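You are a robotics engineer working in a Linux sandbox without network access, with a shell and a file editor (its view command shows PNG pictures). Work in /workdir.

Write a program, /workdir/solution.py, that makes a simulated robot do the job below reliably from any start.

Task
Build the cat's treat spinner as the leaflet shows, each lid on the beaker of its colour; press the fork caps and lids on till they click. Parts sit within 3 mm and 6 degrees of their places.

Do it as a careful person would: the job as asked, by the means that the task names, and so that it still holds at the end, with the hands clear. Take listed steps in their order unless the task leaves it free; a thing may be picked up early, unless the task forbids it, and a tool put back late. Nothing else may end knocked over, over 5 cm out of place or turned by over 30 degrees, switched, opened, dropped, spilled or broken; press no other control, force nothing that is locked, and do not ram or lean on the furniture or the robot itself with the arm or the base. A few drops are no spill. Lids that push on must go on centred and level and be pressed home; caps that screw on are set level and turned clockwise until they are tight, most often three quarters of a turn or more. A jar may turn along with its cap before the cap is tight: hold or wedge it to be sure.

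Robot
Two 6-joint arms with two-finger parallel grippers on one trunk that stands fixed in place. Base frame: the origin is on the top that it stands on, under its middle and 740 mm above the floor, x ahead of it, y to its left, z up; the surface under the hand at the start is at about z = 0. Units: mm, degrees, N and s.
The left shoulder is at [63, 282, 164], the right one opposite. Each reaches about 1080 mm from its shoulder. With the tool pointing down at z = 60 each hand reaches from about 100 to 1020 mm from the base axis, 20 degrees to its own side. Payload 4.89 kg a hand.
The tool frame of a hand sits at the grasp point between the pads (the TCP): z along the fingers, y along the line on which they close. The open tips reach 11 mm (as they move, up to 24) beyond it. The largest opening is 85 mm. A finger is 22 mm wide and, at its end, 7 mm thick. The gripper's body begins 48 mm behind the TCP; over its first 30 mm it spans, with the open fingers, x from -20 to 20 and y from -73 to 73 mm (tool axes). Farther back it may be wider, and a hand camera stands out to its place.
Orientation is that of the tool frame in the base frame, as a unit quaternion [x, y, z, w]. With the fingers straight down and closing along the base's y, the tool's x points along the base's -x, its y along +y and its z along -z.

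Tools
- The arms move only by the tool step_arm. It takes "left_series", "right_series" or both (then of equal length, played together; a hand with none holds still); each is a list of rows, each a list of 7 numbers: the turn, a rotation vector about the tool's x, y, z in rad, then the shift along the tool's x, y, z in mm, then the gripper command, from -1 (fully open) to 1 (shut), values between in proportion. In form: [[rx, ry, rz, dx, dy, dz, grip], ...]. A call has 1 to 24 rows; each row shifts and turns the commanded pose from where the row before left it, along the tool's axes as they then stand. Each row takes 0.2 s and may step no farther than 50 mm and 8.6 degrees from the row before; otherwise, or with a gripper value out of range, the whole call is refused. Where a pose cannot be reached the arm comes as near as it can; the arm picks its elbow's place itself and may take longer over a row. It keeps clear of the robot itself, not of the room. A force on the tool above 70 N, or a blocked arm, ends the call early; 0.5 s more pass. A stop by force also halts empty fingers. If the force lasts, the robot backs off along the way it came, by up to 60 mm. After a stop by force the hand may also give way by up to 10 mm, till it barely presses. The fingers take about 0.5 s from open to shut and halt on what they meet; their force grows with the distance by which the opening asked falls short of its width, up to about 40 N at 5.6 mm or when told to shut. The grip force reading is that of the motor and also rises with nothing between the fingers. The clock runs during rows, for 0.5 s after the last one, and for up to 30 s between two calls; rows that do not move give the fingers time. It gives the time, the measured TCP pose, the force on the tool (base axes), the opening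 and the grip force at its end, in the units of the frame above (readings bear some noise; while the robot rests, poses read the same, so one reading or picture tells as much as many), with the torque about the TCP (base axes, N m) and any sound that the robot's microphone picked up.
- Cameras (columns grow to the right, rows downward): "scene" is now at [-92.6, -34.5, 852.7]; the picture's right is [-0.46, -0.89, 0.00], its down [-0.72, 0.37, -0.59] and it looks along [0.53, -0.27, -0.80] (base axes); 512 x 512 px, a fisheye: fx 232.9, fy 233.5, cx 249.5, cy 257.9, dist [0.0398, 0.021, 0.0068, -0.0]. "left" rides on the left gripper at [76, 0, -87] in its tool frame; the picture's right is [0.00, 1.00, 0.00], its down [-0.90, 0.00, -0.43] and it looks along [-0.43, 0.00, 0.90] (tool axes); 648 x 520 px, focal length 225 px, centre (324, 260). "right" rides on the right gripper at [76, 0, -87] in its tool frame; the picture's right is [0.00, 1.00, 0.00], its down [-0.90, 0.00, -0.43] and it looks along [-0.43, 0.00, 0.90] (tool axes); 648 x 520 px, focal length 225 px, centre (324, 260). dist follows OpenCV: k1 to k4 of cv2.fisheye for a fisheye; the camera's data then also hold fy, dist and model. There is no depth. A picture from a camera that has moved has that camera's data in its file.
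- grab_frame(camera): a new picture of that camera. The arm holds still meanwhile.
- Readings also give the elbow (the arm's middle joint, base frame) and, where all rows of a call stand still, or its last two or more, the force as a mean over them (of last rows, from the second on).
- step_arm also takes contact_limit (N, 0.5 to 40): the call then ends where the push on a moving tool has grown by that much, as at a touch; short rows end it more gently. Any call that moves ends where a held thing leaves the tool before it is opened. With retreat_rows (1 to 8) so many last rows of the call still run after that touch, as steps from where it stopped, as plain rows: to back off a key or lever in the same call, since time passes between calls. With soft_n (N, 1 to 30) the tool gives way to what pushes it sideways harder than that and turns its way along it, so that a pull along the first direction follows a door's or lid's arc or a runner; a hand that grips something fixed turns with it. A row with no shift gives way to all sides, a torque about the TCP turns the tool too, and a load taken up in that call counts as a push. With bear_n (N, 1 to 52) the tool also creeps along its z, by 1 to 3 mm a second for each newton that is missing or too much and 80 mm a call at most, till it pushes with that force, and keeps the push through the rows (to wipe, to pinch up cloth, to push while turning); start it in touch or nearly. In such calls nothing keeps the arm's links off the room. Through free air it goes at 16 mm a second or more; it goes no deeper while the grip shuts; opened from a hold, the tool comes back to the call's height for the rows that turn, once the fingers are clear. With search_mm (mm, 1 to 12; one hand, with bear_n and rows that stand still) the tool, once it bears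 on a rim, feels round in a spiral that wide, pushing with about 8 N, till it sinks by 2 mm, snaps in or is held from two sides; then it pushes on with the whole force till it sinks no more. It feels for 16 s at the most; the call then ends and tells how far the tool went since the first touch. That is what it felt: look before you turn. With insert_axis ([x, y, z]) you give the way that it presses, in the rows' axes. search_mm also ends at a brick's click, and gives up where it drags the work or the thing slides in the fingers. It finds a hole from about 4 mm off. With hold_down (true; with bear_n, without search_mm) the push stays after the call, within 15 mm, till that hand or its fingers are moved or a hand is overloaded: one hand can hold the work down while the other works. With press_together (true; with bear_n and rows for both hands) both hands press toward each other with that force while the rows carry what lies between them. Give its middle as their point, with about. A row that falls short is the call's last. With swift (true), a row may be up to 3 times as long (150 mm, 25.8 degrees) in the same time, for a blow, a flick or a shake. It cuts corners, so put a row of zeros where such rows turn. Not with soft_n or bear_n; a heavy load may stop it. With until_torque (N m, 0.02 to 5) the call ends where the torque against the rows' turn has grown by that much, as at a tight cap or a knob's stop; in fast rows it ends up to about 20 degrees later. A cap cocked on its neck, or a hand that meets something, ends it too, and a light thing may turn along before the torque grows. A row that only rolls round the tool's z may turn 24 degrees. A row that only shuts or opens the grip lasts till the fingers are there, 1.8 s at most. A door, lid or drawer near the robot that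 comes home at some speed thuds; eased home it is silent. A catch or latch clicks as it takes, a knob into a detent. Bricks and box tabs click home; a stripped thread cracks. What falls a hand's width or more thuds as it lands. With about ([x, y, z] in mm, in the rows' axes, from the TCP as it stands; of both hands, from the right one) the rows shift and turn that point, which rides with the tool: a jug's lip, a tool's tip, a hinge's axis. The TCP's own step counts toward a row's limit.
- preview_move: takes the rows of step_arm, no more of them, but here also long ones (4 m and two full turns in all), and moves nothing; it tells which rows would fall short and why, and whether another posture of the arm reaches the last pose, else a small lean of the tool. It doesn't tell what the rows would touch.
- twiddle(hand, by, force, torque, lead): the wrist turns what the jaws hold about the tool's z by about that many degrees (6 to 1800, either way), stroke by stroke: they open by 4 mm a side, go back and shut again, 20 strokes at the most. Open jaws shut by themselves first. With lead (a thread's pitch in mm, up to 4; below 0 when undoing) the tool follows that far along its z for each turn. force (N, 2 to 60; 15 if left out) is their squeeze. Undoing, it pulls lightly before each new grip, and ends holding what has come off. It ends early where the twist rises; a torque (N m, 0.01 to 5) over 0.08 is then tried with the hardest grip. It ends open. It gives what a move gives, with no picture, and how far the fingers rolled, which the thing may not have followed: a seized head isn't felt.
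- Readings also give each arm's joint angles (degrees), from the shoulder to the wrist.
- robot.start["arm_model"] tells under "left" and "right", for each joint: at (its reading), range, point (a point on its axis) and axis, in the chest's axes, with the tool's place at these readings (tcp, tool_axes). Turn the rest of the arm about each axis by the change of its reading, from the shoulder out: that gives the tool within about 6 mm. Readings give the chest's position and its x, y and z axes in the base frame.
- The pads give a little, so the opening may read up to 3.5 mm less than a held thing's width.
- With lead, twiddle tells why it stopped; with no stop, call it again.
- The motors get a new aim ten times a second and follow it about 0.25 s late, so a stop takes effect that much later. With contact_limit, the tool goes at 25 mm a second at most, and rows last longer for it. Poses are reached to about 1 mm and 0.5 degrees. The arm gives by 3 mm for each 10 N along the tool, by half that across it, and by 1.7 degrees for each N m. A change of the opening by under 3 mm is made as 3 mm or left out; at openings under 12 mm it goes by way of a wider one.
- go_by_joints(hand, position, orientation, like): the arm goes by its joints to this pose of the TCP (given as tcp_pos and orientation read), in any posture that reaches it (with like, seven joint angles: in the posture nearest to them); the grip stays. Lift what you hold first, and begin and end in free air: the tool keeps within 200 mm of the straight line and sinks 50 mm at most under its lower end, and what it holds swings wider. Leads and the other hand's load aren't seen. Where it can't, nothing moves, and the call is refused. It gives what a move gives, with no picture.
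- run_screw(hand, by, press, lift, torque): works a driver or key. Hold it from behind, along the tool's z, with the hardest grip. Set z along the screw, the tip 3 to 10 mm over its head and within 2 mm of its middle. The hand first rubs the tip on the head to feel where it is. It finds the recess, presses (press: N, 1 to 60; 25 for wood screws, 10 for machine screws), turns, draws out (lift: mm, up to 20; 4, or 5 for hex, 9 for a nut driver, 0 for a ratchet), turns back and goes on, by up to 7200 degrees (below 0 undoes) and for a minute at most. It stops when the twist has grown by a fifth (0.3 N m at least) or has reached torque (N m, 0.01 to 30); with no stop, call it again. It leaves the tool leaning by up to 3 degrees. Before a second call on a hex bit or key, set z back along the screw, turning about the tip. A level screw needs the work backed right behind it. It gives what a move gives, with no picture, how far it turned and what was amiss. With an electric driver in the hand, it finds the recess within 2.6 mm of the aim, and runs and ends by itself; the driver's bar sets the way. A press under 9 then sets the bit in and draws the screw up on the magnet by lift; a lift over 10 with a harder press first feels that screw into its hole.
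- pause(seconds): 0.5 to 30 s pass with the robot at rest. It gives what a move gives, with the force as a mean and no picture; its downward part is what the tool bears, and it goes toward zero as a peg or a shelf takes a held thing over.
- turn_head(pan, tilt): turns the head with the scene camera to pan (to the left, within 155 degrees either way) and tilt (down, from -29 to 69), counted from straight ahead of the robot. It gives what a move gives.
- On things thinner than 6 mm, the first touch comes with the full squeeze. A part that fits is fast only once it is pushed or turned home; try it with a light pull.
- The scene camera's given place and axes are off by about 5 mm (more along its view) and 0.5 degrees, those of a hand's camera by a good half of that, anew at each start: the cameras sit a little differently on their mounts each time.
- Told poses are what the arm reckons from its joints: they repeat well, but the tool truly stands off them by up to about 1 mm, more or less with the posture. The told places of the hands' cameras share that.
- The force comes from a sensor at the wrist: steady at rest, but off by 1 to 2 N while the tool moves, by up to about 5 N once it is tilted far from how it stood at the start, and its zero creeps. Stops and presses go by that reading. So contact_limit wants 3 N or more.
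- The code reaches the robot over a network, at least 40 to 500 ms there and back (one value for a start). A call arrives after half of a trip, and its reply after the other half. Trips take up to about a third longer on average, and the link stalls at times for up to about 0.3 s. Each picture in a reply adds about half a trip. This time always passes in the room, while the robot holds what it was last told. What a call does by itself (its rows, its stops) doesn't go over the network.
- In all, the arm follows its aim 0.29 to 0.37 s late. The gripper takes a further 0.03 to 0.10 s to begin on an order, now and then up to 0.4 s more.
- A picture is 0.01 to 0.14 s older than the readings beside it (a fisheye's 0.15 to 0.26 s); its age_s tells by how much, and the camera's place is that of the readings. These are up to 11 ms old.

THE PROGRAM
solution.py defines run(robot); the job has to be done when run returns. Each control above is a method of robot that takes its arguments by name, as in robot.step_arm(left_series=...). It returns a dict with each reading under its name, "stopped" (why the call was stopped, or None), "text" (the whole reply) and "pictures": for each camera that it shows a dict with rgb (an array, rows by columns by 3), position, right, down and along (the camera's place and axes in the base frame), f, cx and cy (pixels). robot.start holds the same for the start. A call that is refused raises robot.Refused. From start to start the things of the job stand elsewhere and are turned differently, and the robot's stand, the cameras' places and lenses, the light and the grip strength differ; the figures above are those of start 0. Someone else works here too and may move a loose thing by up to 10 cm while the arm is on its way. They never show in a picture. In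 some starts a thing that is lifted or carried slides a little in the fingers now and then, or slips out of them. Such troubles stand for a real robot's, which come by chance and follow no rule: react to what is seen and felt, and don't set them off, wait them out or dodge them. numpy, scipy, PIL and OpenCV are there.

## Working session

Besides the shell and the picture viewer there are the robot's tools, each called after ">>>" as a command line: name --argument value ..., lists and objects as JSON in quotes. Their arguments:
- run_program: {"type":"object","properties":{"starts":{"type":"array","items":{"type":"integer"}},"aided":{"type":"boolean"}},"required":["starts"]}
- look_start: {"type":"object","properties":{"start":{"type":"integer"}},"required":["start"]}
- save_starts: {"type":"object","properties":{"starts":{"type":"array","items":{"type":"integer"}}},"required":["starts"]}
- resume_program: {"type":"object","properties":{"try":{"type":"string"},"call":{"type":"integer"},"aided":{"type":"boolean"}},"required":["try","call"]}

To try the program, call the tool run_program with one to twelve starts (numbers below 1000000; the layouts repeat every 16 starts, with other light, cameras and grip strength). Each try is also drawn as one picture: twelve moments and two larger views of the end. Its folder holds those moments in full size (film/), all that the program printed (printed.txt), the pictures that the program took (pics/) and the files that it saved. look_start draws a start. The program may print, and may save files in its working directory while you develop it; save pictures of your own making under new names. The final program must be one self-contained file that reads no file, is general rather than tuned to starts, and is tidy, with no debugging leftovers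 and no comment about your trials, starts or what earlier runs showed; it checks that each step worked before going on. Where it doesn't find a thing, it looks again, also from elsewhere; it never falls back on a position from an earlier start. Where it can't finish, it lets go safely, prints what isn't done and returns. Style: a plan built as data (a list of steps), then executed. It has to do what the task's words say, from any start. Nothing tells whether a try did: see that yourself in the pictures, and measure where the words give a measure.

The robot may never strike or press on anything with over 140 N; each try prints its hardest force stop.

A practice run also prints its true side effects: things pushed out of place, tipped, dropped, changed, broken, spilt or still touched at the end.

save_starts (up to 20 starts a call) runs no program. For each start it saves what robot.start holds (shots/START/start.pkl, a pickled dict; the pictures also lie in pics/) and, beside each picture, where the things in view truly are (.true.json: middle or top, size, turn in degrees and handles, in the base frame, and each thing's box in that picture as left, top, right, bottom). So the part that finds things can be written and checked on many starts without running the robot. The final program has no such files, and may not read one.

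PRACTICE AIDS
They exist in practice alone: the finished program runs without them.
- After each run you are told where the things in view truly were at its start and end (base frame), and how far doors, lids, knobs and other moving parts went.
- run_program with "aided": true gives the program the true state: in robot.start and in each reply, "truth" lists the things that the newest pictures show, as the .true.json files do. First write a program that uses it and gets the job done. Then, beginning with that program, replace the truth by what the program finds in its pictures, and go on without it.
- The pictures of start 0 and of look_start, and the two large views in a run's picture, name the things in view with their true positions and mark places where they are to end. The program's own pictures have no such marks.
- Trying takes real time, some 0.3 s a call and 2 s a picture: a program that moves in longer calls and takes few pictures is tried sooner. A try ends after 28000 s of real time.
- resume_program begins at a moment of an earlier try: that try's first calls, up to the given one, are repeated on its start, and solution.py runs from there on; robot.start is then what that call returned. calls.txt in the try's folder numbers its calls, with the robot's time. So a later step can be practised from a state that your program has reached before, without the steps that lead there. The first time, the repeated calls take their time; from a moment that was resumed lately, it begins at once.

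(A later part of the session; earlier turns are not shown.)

```bash
cd /workdir && ls dev dev/src && wc -l dev/src/*.py solution.py
```

```text
dev:
ba0.py
base0.py
bound.pkl
build.py
cls.py
colstat.py
ed.py
fitcol.py
fitcol2.py
lib.py
mess.sh
rl.py
sheet.py
smoke.py
src
t_arms.py
t_close.py
t_dbg.py
t_dims.py
t_find.py
t_fit.py
t_guess.py
t_load.py
t_load.sh
t_lower.py
t_marks.py
t_paint.py
t_paint.sh
t_plan.py
t_probe2.py
t_px.py
t_route.py
t_see.py
t_shape.py
t_slide.py
t_surv.py
t_tab.py
t_trough.py
t_wall.py
t_world.py
unused.py
util.py
viz.py
world0.pkl
world1.pkl
world13.pkl
world15.pkl
world2.pkl
world3.pkl
world4.pkl
world5.pkl
world6.pkl
world7.pkl
world8.pkl
world9.pkl
x_arms.py
x_flip.py
x_log.py
x_m1.py
x_m2.py
x_m3.py
x_mech.py
x_near.py
x_probe2.py
x_resume.py
x_survey.py
x_sweep.py

dev/src:
00_head.py
10_geometry.py
20_arm.py
30_shapes.py
40_view.py
42_fit.py
44_find.py
46_world.py
50_rig.py
60_planner.py
70_builder.py
80_plan.py
    31 dev/src/00_head.py
    87 dev/src/10_geometry.py
   243 dev/src/20_arm.py
   206 dev/src/30_shapes.py
   135 dev/src/40_view.py
   143 dev/src/42_fit.py
    50 dev/src/44_find.py
   260 dev/src/46_world.py
    76 dev/src/50_rig.py
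   292 dev/src/60_planner.py
   448 dev/src/70_builder.py
    37 dev/src/80_plan.py
  2111 solution.py
  4119 total
```

```bash
cd /workdir && cat dev/src/00_head*.py dev/src/10_*.py dev/src/20_*.py
```

```text
"""Build the cat's treat spinner: trough, uprights, beakers, fork caps and lids go onto its base.

Lengths are in mm, angles in degrees, and poses are 4 x 4 matrices in the robot's base frame.
"""
import contextlib
import functools
import itertools
from collections import namedtuple

import cv2
import numpy as np
from scipy.spatial.transform import Rotation

HANDS = ("left", "right")
OTHER = {"left": "right", "right": "left"}


class Trouble(Exception):
    """A step did not go as planned, but may be tried again."""


class NoWay(Trouble):
    """An arm finds no clear way to a pose."""


class Dropped(Trouble):
    """The load has left the fingers."""


class Impasse(Exception):
    """The job cannot go on."""
# ---------------------------------------------------------------- geometry

UP = np.array([0.0, 0.0, 1.0])
inverse = np.linalg.inv


def frame(rotation, position):
    pose = np.eye(4)
    pose[:3, :3], pose[:3, 3] = rotation, position
    return pose


def shift(x=0.0, y=0.0, z=0.0):
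    return frame(np.eye(3), (x, y, z))


def turn(axis, degrees):
    return frame(Rotation.from_euler(axis, degrees, degrees=True).as_matrix(), 0.0)


def flat(x, y, yaw, z=0.0):
    return shift(x, y, z) @ turn("z", yaw)


def twist(vector):
    """The pose given by a shift and a rotation vector in degrees."""
    return frame(Rotation.from_rotvec(np.radians(vector[3:6])).as_matrix(), vector[:3])


def untwist(pose):
    return np.r_[pose[:3, 3], Rotation.from_matrix(pose[:3, :3]).as_rotvec(degrees=True)]


def apply(pose, points):
    """Points through one pose, or through each of a stack of poses."""
    points = np.asarray(points, float)
    moved = points @ np.swapaxes(pose[..., :3, :3], -1, -2)
    return moved + (pose[..., None, :3, 3] if points.ndim > 1 else pose[..., :3, 3])


def blend(first, last, share):
    """The pose that lies this share of the way from one pose to another."""
    return first @ twist(share * untwist(inverse(first) @ last))


def yaw_of(pose):
    return np.degrees(np.arctan2(pose[1, 0], pose[0, 0]))


def angle_between(a, b):
    return np.degrees(np.arccos(np.clip(unit(a) @ unit(b), -1, 1)))


def unit(vectors):
    return vectors / np.maximum(np.linalg.norm(vectors, axis=-1, keepdims=True), 1e-9)


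def dot(a, b):
    return (a * b).sum(-1)


DOWN = turn("y", 180)


def tool_pose(x, y, z, yaw=0.0, pitch=0.0):
    """Fingers down; the camera trails along the yaw, and the pitch swings the tips forward."""
    return flat(x, y, yaw, z) @ turn("y", -pitch) @ DOWN


Block = namedtuple("Block", "pose half rounding")


def block_distance(points, block):
    """Signed distance to a box whose upright edges are rounded."""
    local = np.abs((points - block.pose[:3, 3]) @ block.pose[:3, :3]) - block.half
    side = local[..., :2] + block.rounding
    across = (np.linalg.norm(np.maximum(side, 0), axis=-1) + np.minimum(side.max(-1), 0)
              - block.rounding)
    along = local[..., 2]
    outside = np.hypot(np.maximum(across, 0), np.maximum(along, 0))
    return outside + np.minimum(np.maximum(across, along), 0)


def segment_distance(points, start, end):
    span = end - start
    share = np.clip(dot(points - start, span) / np.maximum(dot(span, span), 1e-9), 0, 1)
    return np.linalg.norm(points - start - share[..., None] * span, axis=-1)
# ---------------------------------------------------------------- the robot's shape

MIRROR = {"left": np.array([1.0, -1.0, 1.0]), "right": np.ones(3)}
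SHOULDER = np.array([60.0, -420.0, 164.0])
UPPER_ARM, FOREARM, WRIST_SIDEWAYS, WRIST_FORWARD, WRIST_TO_TCP = 425.0, 392.0, 134.0, 100.0, 242.0
JOINT_LOW = np.radians([-150, -88, 14, -60, 20, -173])
JOINT_HIGH = np.radians([150, 100, 161, 265, 160, 173])
JOINT_WEIGHTS = np.array([4, 4, 3, 2, 2, 1])
ACROSS_TRUNK, PAN_MARGIN = np.radians([115, 5])
# The upper arm is solid farther out than it looks, and its lower end hangs under the shoulder.
HEEL, UPPER_GIRTH = np.array([0.0, 136.0, -6.0]), 83.5
LINK_RADIUS = dict(foot=75, column=60, housing=60, upper=50, elbow=55, forearm=38,
                   wrist1=40, wrist2=40, wrist3=40)
LINK_BALLS = dict(upper=9, elbow=4, forearm=10, wrist1=4, wrist2=4, wrist3=3)
# The room that the robot keeps between an arm's hand or wrist and the links nearer its foot.
HAND_MARGIN = dict(foot=22, column=26, housing=28, upper=18, forearm=12)
WRIST_MARGIN = dict(column=42, housing=44, upper=42)
# The room that it keeps to the other arm's foot, column and housing, and to the rest of that arm.
ARM_MARGINS = [36] * 3 + [64] * 11
LEAST_ROOM, AMPLE_ROOM, TRAVEL_HEIGHT = 2.0, 6.0, 160.0
# The room wanted under way to the things and to the table; the second will do.
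WAY_ROOMS, MOST_GROWTH = ((18.0, 140.0), (7.0, 20.0)), 300
MAST = [(np.array([10.0, 0, 0]), np.array([-66.0, 0, 300]), 44.0),
        (np.array([-66.0, 0, 300]), np.array([-208.0, 0, 860]), 53.0),
        (np.array([-12.0, 0, 0]), np.array([-12.0, 0, 65]), 58.0)]
FULL_OPENING, PAD_WIDTH, TIP_THICKNESS = 85.0, 22.0, 7.0


def tip_reach(opening):
    """How far the finger tips stand beyond the TCP."""
    return np.sqrt(57.0 ** 2 - (opening / 2 - 6.0) ** 2) - 33.0


def shoulder_distance(hand, places):
    return np.linalg.norm((places - SHOULDER * MIRROR[hand])[..., :2], axis=-1)


def hand_balls(opening):
    """The gripper and its camera as rows of x, y, z and radius in the tool frame."""
    tip, half = tip_reach(opening), opening / 2
    balls = [(0, 0, z, 42) for z in (-100, -125, -150)] + [(78, 0, -95, 25), (50, 0, -112, 25)]
    balls += [(0, y, -68, 22) for y in (-52, -26, 0, 26, 52)]
    for side in (-1, 1):
        balls += [(x, side * (half + 3.5), tip - 3.5, 3.5) for x in (-8, 0, 8)]
        balls += [(x, side * (half + 5), tip - 13, 5.5) for x in (-6, 6)]
        balls += [(x, side * (half + 9), tip - 26, 9) for x in (-4, 4)]
        balls += [(x, side * (half + 13), tip - 46, 14) for x in (-5, 5)]
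        balls += [(0, side * 36, -90, 27)]
    return np.array(balls, float)


def joints_for(hand, poses):
    """The elbow-up joint angles (rad) for a stack of tool poses; NaN where there are none."""
    poses, mirror = np.asarray(poses), MIRROR[hand]
    x, z = poses[:, :3, 0] * mirror, poses[:, :3, 2] * mirror
    wrist = poses[:, :3, 3] * mirror - SHOULDER - WRIST_TO_TCP * z
    with np.errstate(invalid="ignore"):
        pan = (np.arctan2(wrist[:, 1], wrist[:, 0])
               - np.arcsin(WRIST_SIDEWAYS / np.hypot(wrist[:, 0], wrist[:, 1])))
        ahead = np.c_[np.cos(pan), np.sin(pan), 0 * pan]
        inward = np.cross(UP, ahead)
        axis = unit(np.cross(z, inward))
        joint = wrist - WRIST_FORWARD * axis
        out, high = dot(joint, ahead), joint[:, 2]
        elbow = np.arccos((out ** 2 + high ** 2 - UPPER_ARM ** 2 - FOREARM ** 2)
                          / (2 * UPPER_ARM * FOREARM))
        lift = np.arctan2(out, high) - np.arctan2(FOREARM * np.sin(elbow),
                                                  UPPER_ARM + FOREARM * np.cos(elbow))
        nod = lift + elbow - np.arctan2(-axis[:, 2], dot(axis, ahead))
        swing = np.arccos(dot(z, inward))
        roll = np.arctan2(dot(np.cross(-axis, x), z), dot(-axis, x))
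    return np.c_[pan, lift, elbow, nod, swing, roll]


def skeleton(hand, joints):
    """For a stack of joint angles: the tool poses, and the two ends of each link."""
    pan, lift, elbow, nod, swing, roll = np.asarray(joints).T[..., None]
    ahead = np.c_[np.cos(pan), np.sin(pan), 0 * pan]
    inward, up = np.cross(UP, ahead), UP + 0 * pan
    bend = UPPER_ARM * (np.sin(lift) * ahead + np.cos(lift) * up)
    end = bend + FOREARM * (np.sin(lift + elbow) * ahead + np.cos(lift + elbow) * up)
    axis = np.cos(lift + elbow - nod) * ahead - np.sin(lift + elbow - nod) * up
    z = np.cos(swing) * inward + np.sin(swing) * np.cross(inward, axis)
    x = -np.cos(roll) * axis - np.sin(roll) * np.cross(z, axis)
    side = end + WRIST_SIDEWAYS * inward
    wrist = side + WRIST_FORWARD * axis
    links = dict(foot=(-164 * up, -130 * up), column=(-100 * up, 20 * up),
                 housing=(38 * inward, 158 * inward), upper=(138 * inward, 138 * inward + bend),
                 elbow=(bend + 27 * inward, bend + 147 * inward),
                 forearm=(bend + 7 * inward, end + 7 * inward), wrist1=(end - 6 * inward, side),
                 wrist2=(side - 10 * axis, wrist + 10 * axis), wrist3=(wrist - 20 * z, wrist + 60 * z))
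    mirror = MIRROR[hand]
    poses = np.tile(np.eye(4), (len(pan), 1, 1))
    poses[:, :3, 0], poses[:, :3, 2] = x * mirror, z * mirror
    poses[:, :3, 1] = np.cross(z * mirror, x * mirror)
    poses[:, :3, 3] = (wrist + WRIST_TO_TCP * z + SHOULDER) * mirror
    return poses, {name: [(p + SHOULDER) * mirror for p in ends] for name, ends in links.items()}


def link_balls(links, names):
    """Centres and radii of balls that fill the named links."""
    centres = [links[n][0] + share * (links[n][1] - links[n][0])
               for n in names for share in np.linspace(0, 1, LINK_BALLS[n])]
    radii = [LINK_RADIUS[n] for n in names for _ in range(LINK_BALLS[n])]
    return np.stack(centres, 1), np.array(radii, float)


def arm_capsules(hand, pose, opening):
    """One arm with its hand, as (start, end, radius) capsules."""
    links = skeleton(hand, joints_for(hand, [pose]))[1]
    capsules = [(a[0], b[0], LINK_RADIUS[name]) for name, (a, b) in links.items()]
    half = opening / 2 + 10
    parts = [((0, 0, -150), (0, 0, -100), 42), ((0, -52, -68), (0, 52, -68), 24),
             ((50, 0, -112), (78, 0, -95), 25)]
    parts += [((0, y, -45), (0, y, 10), 16) for y in (-half, half)]
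    return capsules + [(apply(pose, a), apply(pose, b), radius) for a, b, radius in parts]


def free_pans(hand, pose, blocks):
    """Between which pans the arm can turn, from this pose, before its shoulder sweeps into something."""
    now = joints_for(hand, [pose])[0, 0]
    pans = now + np.radians(np.arange(-300, 301, 2))
    heels = (Rotation.from_rotvec(pans[:, None] * UP).apply(HEEL) + SHOULDER) * MIRROR[hand]
    gaps = np.min([block_distance(heels, block) for block in blocks], axis=0) - UPPER_GIRTH
    blocked = pans[gaps < min(gaps[len(pans) // 2] - 0.3, 0)]
    return (min(blocked[blocked < now].max(initial=-np.inf) + PAN_MARGIN, now - 0.01),
            max(blocked[blocked > now].min(initial=np.inf) - PAN_MARGIN, now + 0.01))


def joint_line(first, last):
    """Closely spaced postures on the straight line in the joints, without the first."""
    return np.linspace(first, last, int(10 * np.abs((last - first) * JOINT_WEIGHTS).max()) + 3)[1:]


def connect(start, goal, clear):
    """The corners of a way between two postures on which all is clear; or None. Two trees of ways
    grow from the ends, at random and toward each other, till they meet."""
    def grow(tree, aim):
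        way = min(tree, key=lambda way: np.linalg.norm((way[-1] - aim) * JOINT_WEIGHTS))
        line = joint_line(way[-1], aim)
        count = np.cumprod(clear(line)).sum()
        longer = [way + [posture] for posture in line[:count][::-4]]
        tree += longer
        return (longer + [way])[0], count == len(line)

    rng, trees = np.random.default_rng(0), ([[start]], [[goal]])
    if clear(joint_line(start, goal)).all():
        return [start, goal]
    for attempt in range(MOST_GROWTH):
        side = attempt % 2
        stray = rng.normal(0, 0.15 + 0.5 * rng.random() * min(attempt / 60, 1), 6) * (1, 1, 1, 0.5, 0.5, 2)
        stray[3] += stray[1] + stray[2]
        ours = grow(trees[side], start + rng.random() * (goal - start) + stray)[0]
        theirs, met = grow(trees[1 - side], ours[-1])
        if met:
            return straightened((ours + theirs[-2::-1])[::1 - 2 * side], clear)
    return None


def straightened(way, clear):
    """A way with its corners cut as far as that is clear."""
    rest = [posture for a, b in zip(way, way[1:]) for posture in joint_line(a, b)[::-4][::-1]]
    corners = way[:1]
    while rest:
        index = next(k for k in reversed(range(len(rest)))
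                     if k == 0 or clear(joint_line(corners[-1], rest[k])).all())
        corners, rest = corners + [rest[index]], rest[index + 1:]
    return corners


class Space:
    """What one arm has to keep clear of, given where it is, its opening and the load in its fingers."""

    def __init__(self, hand, pose, opening, blocks, capsules, load=None):
        self.hand, self.blocks, self.capsules = hand, blocks, capsules
        self.balls = hand_balls(opening) if load is None else np.vstack([hand_balls(opening), load])
        low, high = free_pans(hand, pose, blocks)
        self.low = np.r_[max(low, JOINT_LOW[0]), JOINT_LOW[1:]]
        self.high = np.r_[min(high, JOINT_HIGH[0]), JOINT_HIGH[1:]]

    def clearance(self, joints):
        """Three rows: for each posture the room left to the robot itself and its joints' limits,
        to the things, and to the table."""
        limits = np.c_[joints - self.low, self.high - joints, ACROSS_TRUNK - joints[:, :2] @ (1, 0.75)].min(1)
        rooms, near = np.full((3, len(joints)), -99.0), limits > -0.1
        if not near.any():
            return rooms
        poses, links = skeleton(self.hand, joints[near])
        tool = apply(poses, self.balls[:, :3]), self.balls[:, 3]
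        wrist = link_balls(links, ("wrist1", "wrist2", "wrist3"))
        arm = link_balls(links, ("upper", "elbow", "forearm"))
        centres = np.concatenate([tool[0], wrist[0], arm[0]], 1)
        radii = np.concatenate([tool[1], wrist[1], arm[1]])
        gaps = [segment_distance(centres, a, b) - radii - r for a, b, r in self.capsules]
        for (points, sizes), margins in ((tool, HAND_MARGIN), (wrist, WRIST_MARGIN)):
            gaps += [segment_distance(points, links[n][0][:, None], links[n][1][:, None])
                     - sizes - LINK_RADIUS[n] - margin for n, margin in margins.items()]
        rooms[0, near] = np.minimum(np.concatenate(gaps, 1).min(1), 200 * limits[near])
        radii[-len(arm[1]):][1:LINK_BALLS["upper"]] = UPPER_GIRTH
        rooms[1, near] = np.min([(block_distance(centres, b) - radii).min(1) for b in self.blocks], 0)
        rooms[2, near] = (centres[..., 2] - radii)[:, :-len(arm[1])].min(1)
        return rooms

    def room(self, poses):
        """For each tool pose, the least room left; under LEAST_ROOM it should not be taken."""
        own, things, table = self.clearance(joints_for(self.hand, poses))
        return np.minimum.reduce([things, LEAST_ROOM + own / 2, 2.5 * table])

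    def way_up(self, pose, spare):
        """Poses that lead up to the height of travel, or as far as there is room: straight up if
        that is clear, else slanting back along the fingers."""
        rise = TRAVEL_HEIGHT - (apply(pose, self.balls[:, :3])[:, 2] - self.balls[:, 3]).min()
        if rise < 5:
            return [pose]
        back = pose[:3, 2] * (1, 1, 0) / min(pose[2, 2], -0.5)
        ways = []
        for slant in (0, 0.5, 1):
            way = [shift(*(height * (UP + slant * back))) @ pose
                   for height in np.linspace(0, rise, int(rise / 12) + 2)]
            room = self.room(way)
            ways.append(way[:np.cumprod(room >= min(room[0] - 0.3, LEAST_ROOM + spare / 2)).sum()])
        return max(ways, key=len)

    def route(self, first, last, spare=0):
        """A clear way up, across and down from one pose to another, as legs of tool poses; or None.
        It keeps some spare room to the robot itself."""
        up, down = self.way_up(first, spare), self.way_up(last, spare)[::-1]
        ends = joints_for(self.hand, [up[-1], down[0]])
        rooms = self.clearance(ends)
        for wanted in WAY_ROOMS if rooms[:, 1].min() >= 0 else ():
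            def clear(joints):
                places = skeleton(self.hand, joints)[0][:, :3, 3]
                near_ends = [rooms[:, [k]] - 1 + 0.1 * np.linalg.norm(places - end[:3, 3], axis=1)
                             for k, end in enumerate((up[-1], down[0]))]
                needed = np.minimum(np.minimum(*near_ends), np.c_[[spare, *wanted]])
                return (self.clearance(joints) >= needed).all(0)

            corners = connect(*ends, clear)
            if corners:
                lines = [joint_line(a, b) for a, b in zip(corners, corners[1:])]
                across = [list(skeleton(self.hand, line)[0]) for line in lines]
                return [leg for leg in [up[1:], *across, down[1:]] if leg]
        return None
```

```bash
cd /workdir && cat dev/src/30_*.py dev/src/40_*.py dev/src/42_*.py
```

```text
# ---------------------------------------------------------------- the things and their shapes

COLOURS = ("red", "yellow", "blue")
PARTS, ROUND = ("trough", "upright", "beaker", "cap", "lid"), ("beaker", "lid")
SOCKETS_X, SOCKETS_Y, RECESS_Y = 86.1 * np.array([-1.5, -0.5, 0.5, 1.5]), 30.0, -46.0
BASE_TOP, PIN_HEIGHT = 27.0, 56.0
ALL_FACES, MOST_FACES = ("side", "top", "bottom"), 34


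def oblong(length, width, x=0.0, y=0.0):
    return np.array([(-1, -1), (1, -1), (1, 1), (-1, 1)]) * (length / 2, width / 2) + (x, y)


def circle(radius, corners=24):
    angles = np.arange(corners) * 2 * np.pi / corners
    return radius * np.c_[np.cos(angles), np.sin(angles)]


class Prism:
    """A convex outline drawn up along z, with a paint on some of its faces.

    Its edges are rows of a point, the edge's direction and, for both faces that meet there, the
    normal (zero if unpainted) and the way into the face. A clockwise outline makes a hole.
    """

    def __init__(self, outline, low, high, paint, faces=ALL_FACES, pose=np.eye(4)):
        here = np.c_[outline, np.zeros(len(outline))]
        spans = np.roll(here, -1, 0) - here
        along = unit(spans)
        out = np.cross(along, UP)
        side, top, bottom = (float(face in faces) for face in ALL_FACES)
        rows = []
        for i, corner in enumerate(here):
            rows += self._edge(corner + high * UP, spans[i], side * out[i], top * UP, -UP, -out[i])
            rows += self._edge(corner + low * UP, spans[i], side * out[i], -bottom * UP, UP, -out[i])
            rows += self._edge(corner + low * UP, (high - low) * UP, side * out[i],
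                               side * out[i - 1], along[i], -along[i - 1])
        rotation, origin = pose[:3, :3], pose[:3, 3]
        self.paint, self.edges = paint, np.array(rows) @ rotation.T
        self.edges[:, 0] += origin
        self.corners = apply(pose, np.vstack([here + low * UP, here + high * UP]))
        normals = np.vstack([out, UP, -UP]) @ rotation.T
        offsets = np.r_[dot(out, here), high, -low] + normals @ origin
        self.planes = np.resize(np.c_[normals, offsets], (MOST_FACES, 4))

    @staticmethod
    def _edge(start, span, *faces):
        length = np.linalg.norm(span)
        count = int(np.clip(length / 3 if length < 60 else length / 12, 1, 16))
        return [(start + span * (k + 1) / (count + 1), span / length, *faces) for k in range(count)]


class Shape:
    """What a kind of thing looks like, the room it takes up, and the ways in which it can rest.

    Its marks tell its two ends apart: rows of a face's normal and of two points on that face that
    differ in tone.
    """

    def __init__(self, prisms, blocks, rests, yaws, marks=()):
        self.marks = np.array(marks, float).reshape(-1, 3, 3)
        self.prisms, self.blocks, self.rests, self.yaws = prisms, blocks, rests, yaws
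        self.edges = np.vstack([p.edges for p in prisms])
        self.edge_paints = np.concatenate([[p.paint] * len(p.edges) for p in prisms])
        self.planes = np.array([p.planes for p in prisms])
        self.paints = np.array([p.paint for p in prisms])
        self.corners = np.vstack([p.corners for p in prisms])
        self.middle = (self.corners.min(0) + self.corners.max(0)) / 2
        self.radius = np.linalg.norm(self.corners - self.middle, axis=1).max()

    def probes(self):
        """Points just within the shape, which show its paints, and points just outside it, which
        do not: a list of (paint, points, weight)."""
        groups, depth = [], 2.0 + self.radius / 60
        paints = sorted(set(self.paints) - {"white"})
        for paint in paints:
            edges = self.edges[self.edge_paints == paint]
            out = unit(edges[:, 2] + edges[:, 3])
            around = edges[:, 0] + 2.2 * depth * out
            gap = np.min([block_distance(around, block) for block in self.blocks], axis=0)
            groups += [(paint, edges[:, 0] - depth * out, 1 / len(paints)),
                       (paint, around[gap > depth], -1 / len(paints))]
        return groups

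    def outline(self, count=60):
        """Some points that span the shape."""
        points = np.vstack([self.corners, self.edges[:, 0]])
        chosen = [0]
        gaps = np.full(len(points), np.inf)
        while len(chosen) < count:
            gaps = np.minimum(gaps, np.linalg.norm(points - points[chosen[-1]], axis=1))
            chosen.append(gaps.argmax())
        return points[chosen]

    def hits(self, eye, rays):
        """At which multiple of its length each ray enters each prism; infinite where it misses."""
        speed = np.einsum("pk,sfk->psf", rays, self.planes[..., :3])
        times = (self.planes[..., 3] - self.planes[..., :3] @ eye) / np.where(speed, speed, 1e-12)
        enters = np.where(speed < 0, times, -np.inf).max(2)
        leaves = np.where(speed >= 0, times, np.inf).min(2)
        return np.where((enters < leaves) & (leaves > 0), enters, np.inf)

    def resting(self, rotation, x=0.0, y=0.0, support=0.0):
        """The pose with this rotation that has the middle over x, y and stands on the support."""
        place = np.array([x, y, 0]) - rotation[:3, :3] @ self.middle
        place[2] = support - (self.corners @ rotation[2, :3]).min()
        return frame(rotation[:3, :3], place)


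def slab(length, width, low, high, rounding=0.0):
    return Block(shift(z=(low + high) / 2), np.array([length, width, high - low]) / 2, rounding)


def beaker_shape(colour):
    axle = shift(z=PIN_HEIGHT) @ turn("y", 90)
    prisms = [Prism(circle(25), 0, 79, "bare", ("side", "bottom")),
              Prism(circle(25, 32), 79, 80, "white", ("top",)),
              Prism(circle(22, 32)[::-1], 79, 80, "white", ("top",)),
              Prism(circle(25.6), 48, 64, colour, ("side",))]
    for end in (axle, turn("z", 180) @ axle):
        prisms += [Prism(circle(6.5, 12), 25, 33, colour, pose=end),
                   Prism(circle(4, 12), 33, 41, colour, pose=end)]
    blocks = [slab(50, 50, 0, 80, 25), slab(83, 12, PIN_HEIGHT - 6, PIN_HEIGHT + 6)]
    lying = [turn("x", 90) @ turn("z", roll) for roll in (-28, 0, 28)]
    return Shape(prisms, blocks, [np.eye(4)] + lying + [turn("x", 180)], range(0, 180, 10))


def recess_marks(outline, mouth, depth, span):
    """Marks on the wall and the floor of a recess, which goes in from a height by a signed depth."""
    way = np.sign(depth) * UP
    inward = np.cross(UP, unit(np.c_[np.roll(outline, -1, 0) - outline, np.zeros(len(outline))]))
    corners = np.c_[(np.roll(outline, -1, 0) + outline) / 2, np.full(len(outline), mouth + depth)]
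    return [(unit(across - 0.7 * way), corner - span * way, corner + span * across)
            for corner, across in zip(corners, inward)]


def cap_shape():
    rests = [np.eye(4), turn("x", 90), turn("y", 90)]
    return Shape([Prism(oblong(23.5, 36.8), 0, 17, "dark")], [slab(23.5, 36.8, 0, 17)], rests,
                 range(0, 180, 15), recess_marks(oblong(18, 30.5), 0, 6, 2.5))


def lid_shape(colour):
    marks = recess_marks(circle(25.4), 0, 7.3, 1.3) + recess_marks(circle(25.4), 16, -5, 1.3)
    return Shape([Prism(circle(28.4, 32), 0, 16, colour)], [slab(56.8, 56.8, 0, 16, 28.4)],
                 [np.eye(4), turn("x", 90)], range(0, 180, 15), marks)


def trough_shape():
    outline = np.vstack([oblong(197, 50), oblong(200, 47)])[[0, 1, 5, 6, 2, 3, 7, 4]]
    prisms = [Prism(outline, 0, 22, "teal"), Prism(oblong(195, 45)[::-1], 21, 22, "white", ("top",))]
    return Shape(prisms, [slab(200, 50, 0, 22)], [np.eye(4), turn("x", 90)], range(0, 180, 5))


def upright_shape():
    prisms = [Prism(oblong(18, 30), 0, 95, "light")]
    prisms += [Prism(oblong(18, 10.4, 0, y), 95, 113, "light") for y in (-9.8, 9.8)]
    prisms += [Prism(oblong(18, 9.2, -104)[::-1], 8, 9, "white", ("top",), turn("z", yaw) @ turn("y", 90))
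               for yaw in (0, 180)]
    rests = [np.eye(4), turn("x", 90), turn("y", 90), turn("x", 180)]
    marks = [((side, 0, 0), (9 * side, 0, z), (9 * side, y, z))
             for side in (-1, 1) for y in (-10, 10) for z in (100, 104, 108)]
    marks += [(UP, (x, 0, 113), (x, y, 113)) for x in (-4, 0, 4) for y in (-10, 10)]
    return Shape(prisms, [slab(18, 30, 0, 113)], rests, range(0, 180, 12), marks)


def base_shape():
    outlines = [oblong(320, 170), oblong(202, 52, 0, RECESS_Y)[::-1]]
    outlines += [oblong(18.5, 30.4, x, SOCKETS_Y)[::-1] for x in SOCKETS_X]
    prisms = [Prism(outline, 0, BASE_TOP, "bright", ("top",)) for outline in outlines]
    return Shape(prisms, [slab(320, 170, 0, BASE_TOP)], [np.eye(4)], range(0, 360, 3))


def leaflet_shape():
    sheet = shift(y=-96.5) @ turn("x", -26.8)
    blocks = [Block(sheet @ shift(0, 30, 148.5), np.array([210, 30, 148.5]), 0.0),
              Block(shift(0, 55, 100), np.array([210, 45, 100]), 0.0), slab(420, 193, 0, 6)]
    prisms = [Prism(oblong(420, 3, 0, 1.5), 0, 297, "bare", pose=sheet),
              Prism(oblong(420, 193), 0, 2, "bare")]
    return Shape(prisms, blocks, [np.eye(4)], range(0, 360, 3))


class Thing:
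    """Something on the table. Its pose is None while it is not found, and near tells where it was
    lost; its seat is its pose on the base once it is built in."""

    def __init__(self, kind, shape, colour=None):
        self.kind, self.shape, self.colour = kind, shape, colour
        self.name = f"{colour} {kind}" if colour else kind
        self.pose = self.near = self.seat = None

    @property
    def middle(self):
        return apply(self.pose, self.shape.middle)

    def blocks(self):
        return [Block(self.pose @ b.pose, b.half, b.rounding) for b in self.shape.blocks]


def make_things():
    upright, cap = upright_shape(), cap_shape()
    things = [Thing("base", base_shape()), Thing("leaflet", leaflet_shape()),
              Thing("trough", trough_shape())]
    things += [Thing("lid", lid_shape(colour), colour) for colour in COLOURS]
    things += [Thing("beaker", beaker_shape(colour), colour) for colour in COLOURS]
    return things + [Thing("upright", upright) for _ in range(4)] + [Thing("cap", cap) for _ in range(4)]
# ---------------------------------------------------------------- pictures

CAMERA_MOUNT = twist(np.array([76.35, 0.0, -86.6, -19.99, -19.99, 88.36]))
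GRIPPER_ROW, MASK_STEP = 424, 4
FULL_PAINT, TONE_STEPS = 256, 64  # The maps of a picture are kept as whole numbers, to save memory.


def ramp(values, zero, one, most=1):
    return np.clip((values - zero) / (one - zero), 0, most)


def wood_nearby(colours, wood):
    """The colour of the wood round each pixel, as a smooth map."""
    def spread(image):
        small = cv2.resize(image.astype(np.float32), None, fx=0.125, fy=0.125,
                           interpolation=cv2.INTER_AREA)
        return cv2.resize(cv2.GaussianBlur(small, (0, 0), 3), wood.shape[::-1])

    usual = np.median(colours[wood], axis=0)
    return (spread(colours * wood[..., None]) + 0.05 * usual) / (spread(wood) + 0.05)[..., None]


def paint_maps(rgb, clear):
    """How much each pixel looks like each paint, judged against the wood of the table."""
    logs = np.log(cv2.GaussianBlur(rgb, (0, 0), 0.7) + 8)
    colours = np.dstack([logs[..., 0] - logs[..., 1], logs[..., 2] - logs[..., 1], logs.mean(2)])
    warm, cool, level = colours.transpose(2, 0, 1)
    wood = clear & (warm > 0.08) & (warm < 0.5) & (cool < -0.1) & (cool > -1.1) & (level > 3.6)
    wood = wood if wood.sum() > 500 else clear
    warm, cool, level = (colours - np.median(colours[wood], axis=0)).transpose(2, 0, 1)
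    wood = wood & (np.abs(cool - 0.3 * level + 0.17) < 0.29) & (np.abs(warm - 0.06) < 0.13)
    ground = wood_nearby(colours, wood if wood.any() else clear)
    warm, cool, level = (colours - ground).transpose(2, 0, 1)
    pale, glare = cool - 0.3 * np.maximum(level, -1.2), 1 + 1.5 * ramp(ground[..., 2], 5.0, 5.33)
    sallow = glare * (pale + np.clip(warm, np.minimum(pale, 0), 0))
    maps = dict(red=ramp(warm, 0.25, 0.55), blue=ramp(cool, 0.5, 0.7) * ramp(warm, -0.25, -0.45),
                teal=ramp(warm, -0.28, -0.48) * ramp(cool, 0.7, 0.55),
                yellow=ramp(sallow, -0.25, -0.58, 5) * ramp(warm, 0.12, 0.05))
    coloured = np.minimum(np.maximum.reduce(list(maps.values())), 1)
    maps["blue"] = np.maximum(maps["blue"], 0.5 * ramp(glare * (cool - warm), 0.4, 1.2) * (1 - coloured))
    other = ramp(np.maximum(pale, -1.5 * warm), 0.06, 0.17)
    dark = ramp(cool - 0.5 * level, 0.3, 0.46) * ramp(level, 0.35, 0.15)
    grey, black = other * (1 - coloured), ramp(level, -0.8, -1.2)
    maps.update(bare=np.maximum(coloured, other), light=grey * (1 - dark), bright=level / 0.45,
                dark=np.maximum(grey * np.maximum(dark, 0.45 * ramp(level, 0.7, 0.4)), 0.4 * black))
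    tint = np.dstack([warm + 0.17, 0 * warm, cool - 0.32])
    maps["white"] = (level + tint.min(2) - tint.mean(2)) / 0.3
    around = cv2.morphologyEx(np.ascontiguousarray(level), cv2.MORPH_CLOSE, np.ones((25, 25)))
    maps["hole"] = ramp(around - level, 0.35, 0.9) * ramp(cool, 0.25, 0.12) * (1 - coloured)
    return {name: (FULL_PAINT * values).astype(np.int16) for name, values in maps.items()}


class View:
    """A picture from a hand's camera; mounts holds how far each camera is off its told place."""

    def __init__(self, picture, hand, mounts, opening, capsules):
        axes = np.c_[picture["right"], picture["down"], picture["along"]]
        self.told = frame(Rotation.from_matrix(axes).as_matrix(), picture["position"])
        self.tool = self.told @ inverse(CAMERA_MOUNT)
        self.hand, self.mounts, rgb = hand, mounts, picture["rgb"][:GRIPPER_ROW].astype(np.float32)
        self.focal, self.centre = picture["f"], np.array([picture["cx"], picture["cy"]]) - 0.5
        self.clear = self._clear_of_robot(*rgb.shape[:2], opening, capsules)
        self.paints = paint_maps(rgb, self.clear > 0)
        self.tones = (TONE_STEPS * cv2.GaussianBlur(rgb, (0, 0), 0.6)).astype(np.int16)

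    @property
    def pose(self):
        return self.told @ self.mounts[self.hand]

    def project(self, points):
        local = apply(inverse(self.pose), points)
        return self.centre + self.focal * local[..., :2] / np.maximum(local[..., 2:], 1.0)

    def sees(self, pixels):
        """Whether these pixels lie in the picture and show no part of the robot."""
        return sample(self.clear, pixels, cv2.INTER_NEAREST) > 0

    def paint(self, name, pixels):
        return sample(self.paints[name], pixels) / FULL_PAINT

    def tone(self, pixels):
        return sample(self.tones, pixels) / TONE_STEPS

    def homography(self, plane):
        """What takes the points of a plane to pixels; its columns are two steps and an origin."""
        lens = np.array([[self.focal, 0, self.centre[0]], [0, self.focal, self.centre[1]], [0, 0, 1]])
        return lens @ inverse(self.pose)[:3] @ np.vstack([plane, (0, 0, 1)])

    def _clear_of_robot(self, height, width, opening, capsules):
        pixels = np.dstack(np.meshgrid(np.arange(0, width, MASK_STEP), np.arange(0, height, MASK_STEP)))
        slopes = (pixels + (MASK_STEP - 1) / 2 - self.centre) / self.focal
        rays = unit(np.dstack([slopes, np.ones(pixels.shape[:2])])).astype(np.float32)
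        balls = [(centre, radius + 8) for start, end, radius in capsules for centre in
                 np.linspace(start, end, int(2 * np.linalg.norm(end - start) / radius) + 2)]
        centres = apply(inverse(self.pose), [centre for centre, _ in balls])
        tangents = dot(centres, centres) - np.array([radius for _, radius in balls]) ** 2
        near = tangents > 0
        hidden = (rays @ centres[near].T.astype(np.float32) > np.sqrt(tangents[near])).any(2)
        clear = cv2.resize((~hidden).view(np.uint8), (width, height), interpolation=cv2.INTER_NEAREST)
        half, tip = opening / 2, tip_reach(opening)
        pad = [(x, y, z) for x in (-12, 12) for y in (half - 0.5, half + 8) for z in (tip + 1, tip - 38)]
        links = [(x, y, z) for x, sides, z in ((14, (half - 2, half + 24), tip - 40),
                                               (20, (12, 46 + half / 1.5), -62))
                 for x in (-x, x) for y in sides]
        for corners, side in itertools.product((pad, links), (-1, 1)):
            self._blank(clear, apply(self.tool, np.multiply(corners, (1, side, 1))))
        clear[-4:] = clear[:4] = clear[:, :4] = clear[:, -4:] = 0
        return clear

    def keep_to_table(self, low, high):
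        """Disregard the pixels that look past the table."""
        to_table = inverse(self.homography(np.eye(3) * (1, 1, 0))).astype(np.float32)
        rows, columns = (np.arange(count, dtype=np.float32) for count in self.clear.shape)
        x, y, scale = (a * columns + b * rows[:, None] + c for a, b, c in to_table)
        for values, least, most in zip((x, y), low + 8, high - 8):
            self.clear[(values < least * scale) | (values > most * scale)] = 0

    def _blank(self, mask, corners):
        pixels = np.clip(self.project(corners), -2e4, 2e4).round().astype(np.int32)
        cv2.fillConvexPoly(mask, cv2.convexHull(pixels), 0)

    def clear_of(self, things):
        """The pixels that show neither the robot nor these things."""
        clear = self.clear.copy()
        for thing in things:
            for prism in thing.shape.prisms:
                self._blank(clear, apply(thing.pose, prism.corners))
        return cv2.erode(clear, np.ones((5, 5)))


def sample(image, pixels, method=cv2.INTER_LINEAR):
    """The image's values at rows of pixel places."""
    places = np.clip(pixels, -1e4, 1e4).astype(np.float32).reshape(len(pixels), -1, 2)
    values = cv2.remap(image, places, None, method)
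    return values.reshape(pixels.shape[:-1] + image.shape[2:])
# ---------------------------------------------------------------- fitting shapes to pictures

Match = namedtuple("Match", "points slopes misses weights")
Body = namedtuple("Body", "things pivot slack")
ON_TABLE, ANYHOW = np.array([20, 20, 0, 0, 0, 20.0]), np.array([20, 20, 20, 20, 20, 20.0])
MOUNT_SLACK = np.array([4, 4, 4, 0.5, 0.5, 0.5])
SEARCH_STEP, EDGE_SPAN, WIDE_SPAN = 0.5, 3, 7


def open_edges(view, thing, scene):
    """The places where the thing's paints should be seen to end: points, paints, pixels, and the
    direction in the picture from outside the paint to inside."""
    edges, eye = thing.shape.edges, view.pose[:3, 3]
    facing = dot(edges[:, 2:4], apply(inverse(thing.pose), eye) - edges[:, :1]) > 0
    border = facing[:, 0] != facing[:, 1]
    edges, paints = edges[border], thing.shape.edge_paints[border]
    inward = np.where(facing[border, :1], edges[:, 4], edges[:, 5]) @ thing.pose[:3, :3].T
    points = apply(thing.pose, edges[:, 0])
    across = unit(np.cross(edges[:, 1] @ thing.pose[:3, :3].T, points - eye))
    across *= np.sign(dot(across, inward))[:, None]
    pixels = view.project(points)
    tangents = view.project(points + 0.1 * edges[:, 1] @ thing.pose[:3, :3].T) - pixels
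    normals = unit(tangents[:, ::-1] * (-1, 1))
    normals *= np.sign(dot(normals, view.project(points + 0.1 * across) - pixels))[:, None]
    if not len(points):
        return points, paints, pixels, normals
    seen = view.sees(pixels + 2 * normals) & view.sees(pixels - 2 * normals)
    gap = 1.5 * np.linalg.norm(points - eye, axis=1, keepdims=True) / view.focal
    for other in scene:
        seen[seen] = ~spoils(other, thing, eye, points[seen], (gap * across)[seen], paints[seen])
    return points[seen], paints[seen], pixels[seen], normals[seen]


def spoils(other, thing, eye, points, inward, paints):
    """Which of a thing's edge points the other thing hides, or backs with a like paint."""
    spoilt = np.zeros(len(points), bool)
    near = np.linalg.norm(np.cross(unit(points - eye), other.middle - eye), axis=1) < other.shape.radius + 4
    if not near.any() or other is thing and other.kind == "base":
        return spoilt
    local, paints = inverse(other.pose), paints[near, None]
    start = apply(local, eye)
    outer, inner = (other.shape.hits(start, apply(local, points[near] + side * inward[near]) - start)
                    for side in (-1, 0 if other is thing else 1))
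    solid = other.shape.paints[None]
    alike = ((solid == paints) | (paints == "bare") | (paints == "bright")
             | (paints == "light") & (solid == "bare")) & (solid != "bright") & (solid != "white")
    nearest = inner if other is thing else np.minimum(outer, inner)
    hidden = nearest < 1 - 2 / np.linalg.norm(points[near] - eye, axis=1, keepdims=True)
    spoilt[near] = (hidden | alike & np.isfinite(outer)).any(1)
    return spoilt


def match_edges(view, thing, scene, reach):
    """For each open edge point, the edge that the picture shows within so many pixels of it."""
    points, paints, pixels, normals = open_edges(view, thing, scene)
    if not len(points):
        return Match(points, points, np.zeros(0), np.zeros(0))
    count = int(reach / SEARCH_STEP) + 1
    offsets = SEARCH_STEP * np.arange(-count - WIDE_SPAN, count + WIDE_SPAN + 1)
    lines = pixels[:, None] + offsets[:, None] * normals[:, None]
    paint = np.zeros(lines.shape[:2], np.float32)
    for name in set(paints):
        paint[paints == name] = view.paint(name, lines[paints == name])
    far_out, out, within, far_within = (paint[:, WIDE_SPAN + k:][:, :2 * count + 1]
                                        for k in (-WIDE_SPAN, -EDGE_SPAN, EDGE_SPAN, WIDE_SPAN))
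    wide_rise = np.maximum(within, far_within) - np.minimum(out, far_out)
    rise = np.clip(np.maximum(within - out, wide_rise / 2), 0, 1)
    colours = view.tone(lines)[:, WIDE_SPAN - 1:1 - WIDE_SPAN]
    change = np.linalg.norm(colours[:, 2:] - colours[:, :-2], axis=2)
    offsets = offsets[WIDE_SPAN:-WIDE_SPAN]
    peaks = (change[:, 1:-1] >= change[:, :-2]) & (change[:, 1:-1] >= change[:, 2:])
    merit = peaks * (rise * np.sqrt(change) / (1 + 0.5 * (offsets / reach) ** 2))[:, 1:-1]
    rows, best = np.arange(len(points)), merit.argmax(1) + 1
    before, peak, after = (change[rows, best + k] for k in (-1, 0, 1))
    fraction = np.clip(0.5 * (before - after) / np.minimum(before - 2 * peak + after, -1e-6), -1, 1)
    weights = (merit.max(1) > 0) * ramp(rise[rows, best], 0.12, 0.5)
    local = apply(inverse(view.pose), points)
    slopes = np.c_[normals, -dot(normals, local[:, :2]) / local[:, 2]] * view.focal / local[:, 2:]
    return Match(points, slopes @ view.pose[:3, :3].T, offsets[best] + SEARCH_STEP * fraction, weights)


def leverage(match, pivot):
    """How many pixels each matched point moves for a twist about the pivot."""
    turning = np.radians(np.cross(match.points - pivot[:3, 3], match.slopes))
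    return np.c_[match.slopes @ pivot[:3, :3], turning @ pivot[:3, :3]]


def loose(thing, slack=ON_TABLE):
    return Body([thing], shift(*thing.middle), slack)


def fit(views, bodies, scene, reaches=(6, 4, 2.5, 2), calibrate=False):
    """Move each body, within its slack, till its edges lie on those of the pictures. With
    calibrate, the cameras' mounts are corrected too. Returns how far each unknown is in doubt."""
    hands = sorted({view.hand for view in views}) if calibrate else []
    slack = np.concatenate([body.slack for body in bodies] + [MOUNT_SLACK] * len(hands))
    moved, stiffness = np.zeros(len(slack)), np.diag(1 / np.maximum(slack, 1e-4) ** 2)
    for reach in reaches:
        tables, misses, weights = [], [], []
        for view, (b, body) in itertools.product(views, enumerate(bodies)):
            for thing in body.things:
                match = match_edges(view, thing, scene, reach)
                table = np.zeros((len(match.points), len(slack) // 6, 6))
                table[:, b] = leverage(match, body.pivot)
                if calibrate:
                    table[:, len(bodies) + hands.index(view.hand)] = -leverage(match, view.pose)
                tables.append(table.reshape(-1, len(slack)))
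                misses.append(match.misses)
                weights.append(match.weights)
        table, misses, weights = np.vstack(tables), np.concatenate(misses), np.concatenate(weights)
        change = np.zeros(len(slack))
        for scale in np.geomspace(reach / 2, reach / 5, 5):
            trusted = table.T * weights / (1 + ((misses - table @ change) / scale) ** 2)
            normal = trusted @ table + stiffness
            change = np.linalg.solve(normal, trusted @ misses - stiffness @ moved)
        moved += change
        steps = [twist(step) for step in change.reshape(-1, 6)]
        for body, step in zip(bodies, steps):
            for thing in body.things:
                thing.pose = body.pivot @ step @ inverse(body.pivot) @ thing.pose
        for hand, step in zip(hands, steps[len(bodies):]):
            views[0].mounts[hand] = views[0].mounts[hand] @ step
    return np.sqrt(np.diag(np.linalg.inv(normal))).reshape(-1, 6)


def evidence(views, things, scene):
    """The share of the things' open edges that the pictures bear out, and how many are open."""
    matches = [match_edges(view, thing, scene, 2.5) for view in views for thing in things]
    borne = np.concatenate([m.weights * ramp(np.abs(m.misses), 2.2, 1.0) for m in matches])
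    return borne.sum() / (len(borne) + 2), len(borne)


def mark_contrast(views, thing, pose):
    """How strongly the pictures show the thing's marks where they would be in this pose."""
    normals, points = thing.shape.marks[:, 0] @ pose[:3, :3].T, apply(pose, thing.shape.marks[:, 1:])
    total, count = 0.0, 1e-3
    for view in views:
        sight, pixels = view.pose[:3, 3] - points[:, 0], view.project(points)
        weights = np.maximum(dot(unit(sight), normals) - 0.3, 0) * view.sees(pixels).all(1)
        weights *= (200 / np.linalg.norm(sight, axis=1)) ** 2
        tones = np.log(view.tone(pixels) + 8)
        total, count = total + np.abs(weights @ (tones[:, 0] - tones[:, 1])).max(), count + weights.sum()
    return total / (count + 0.3)
```

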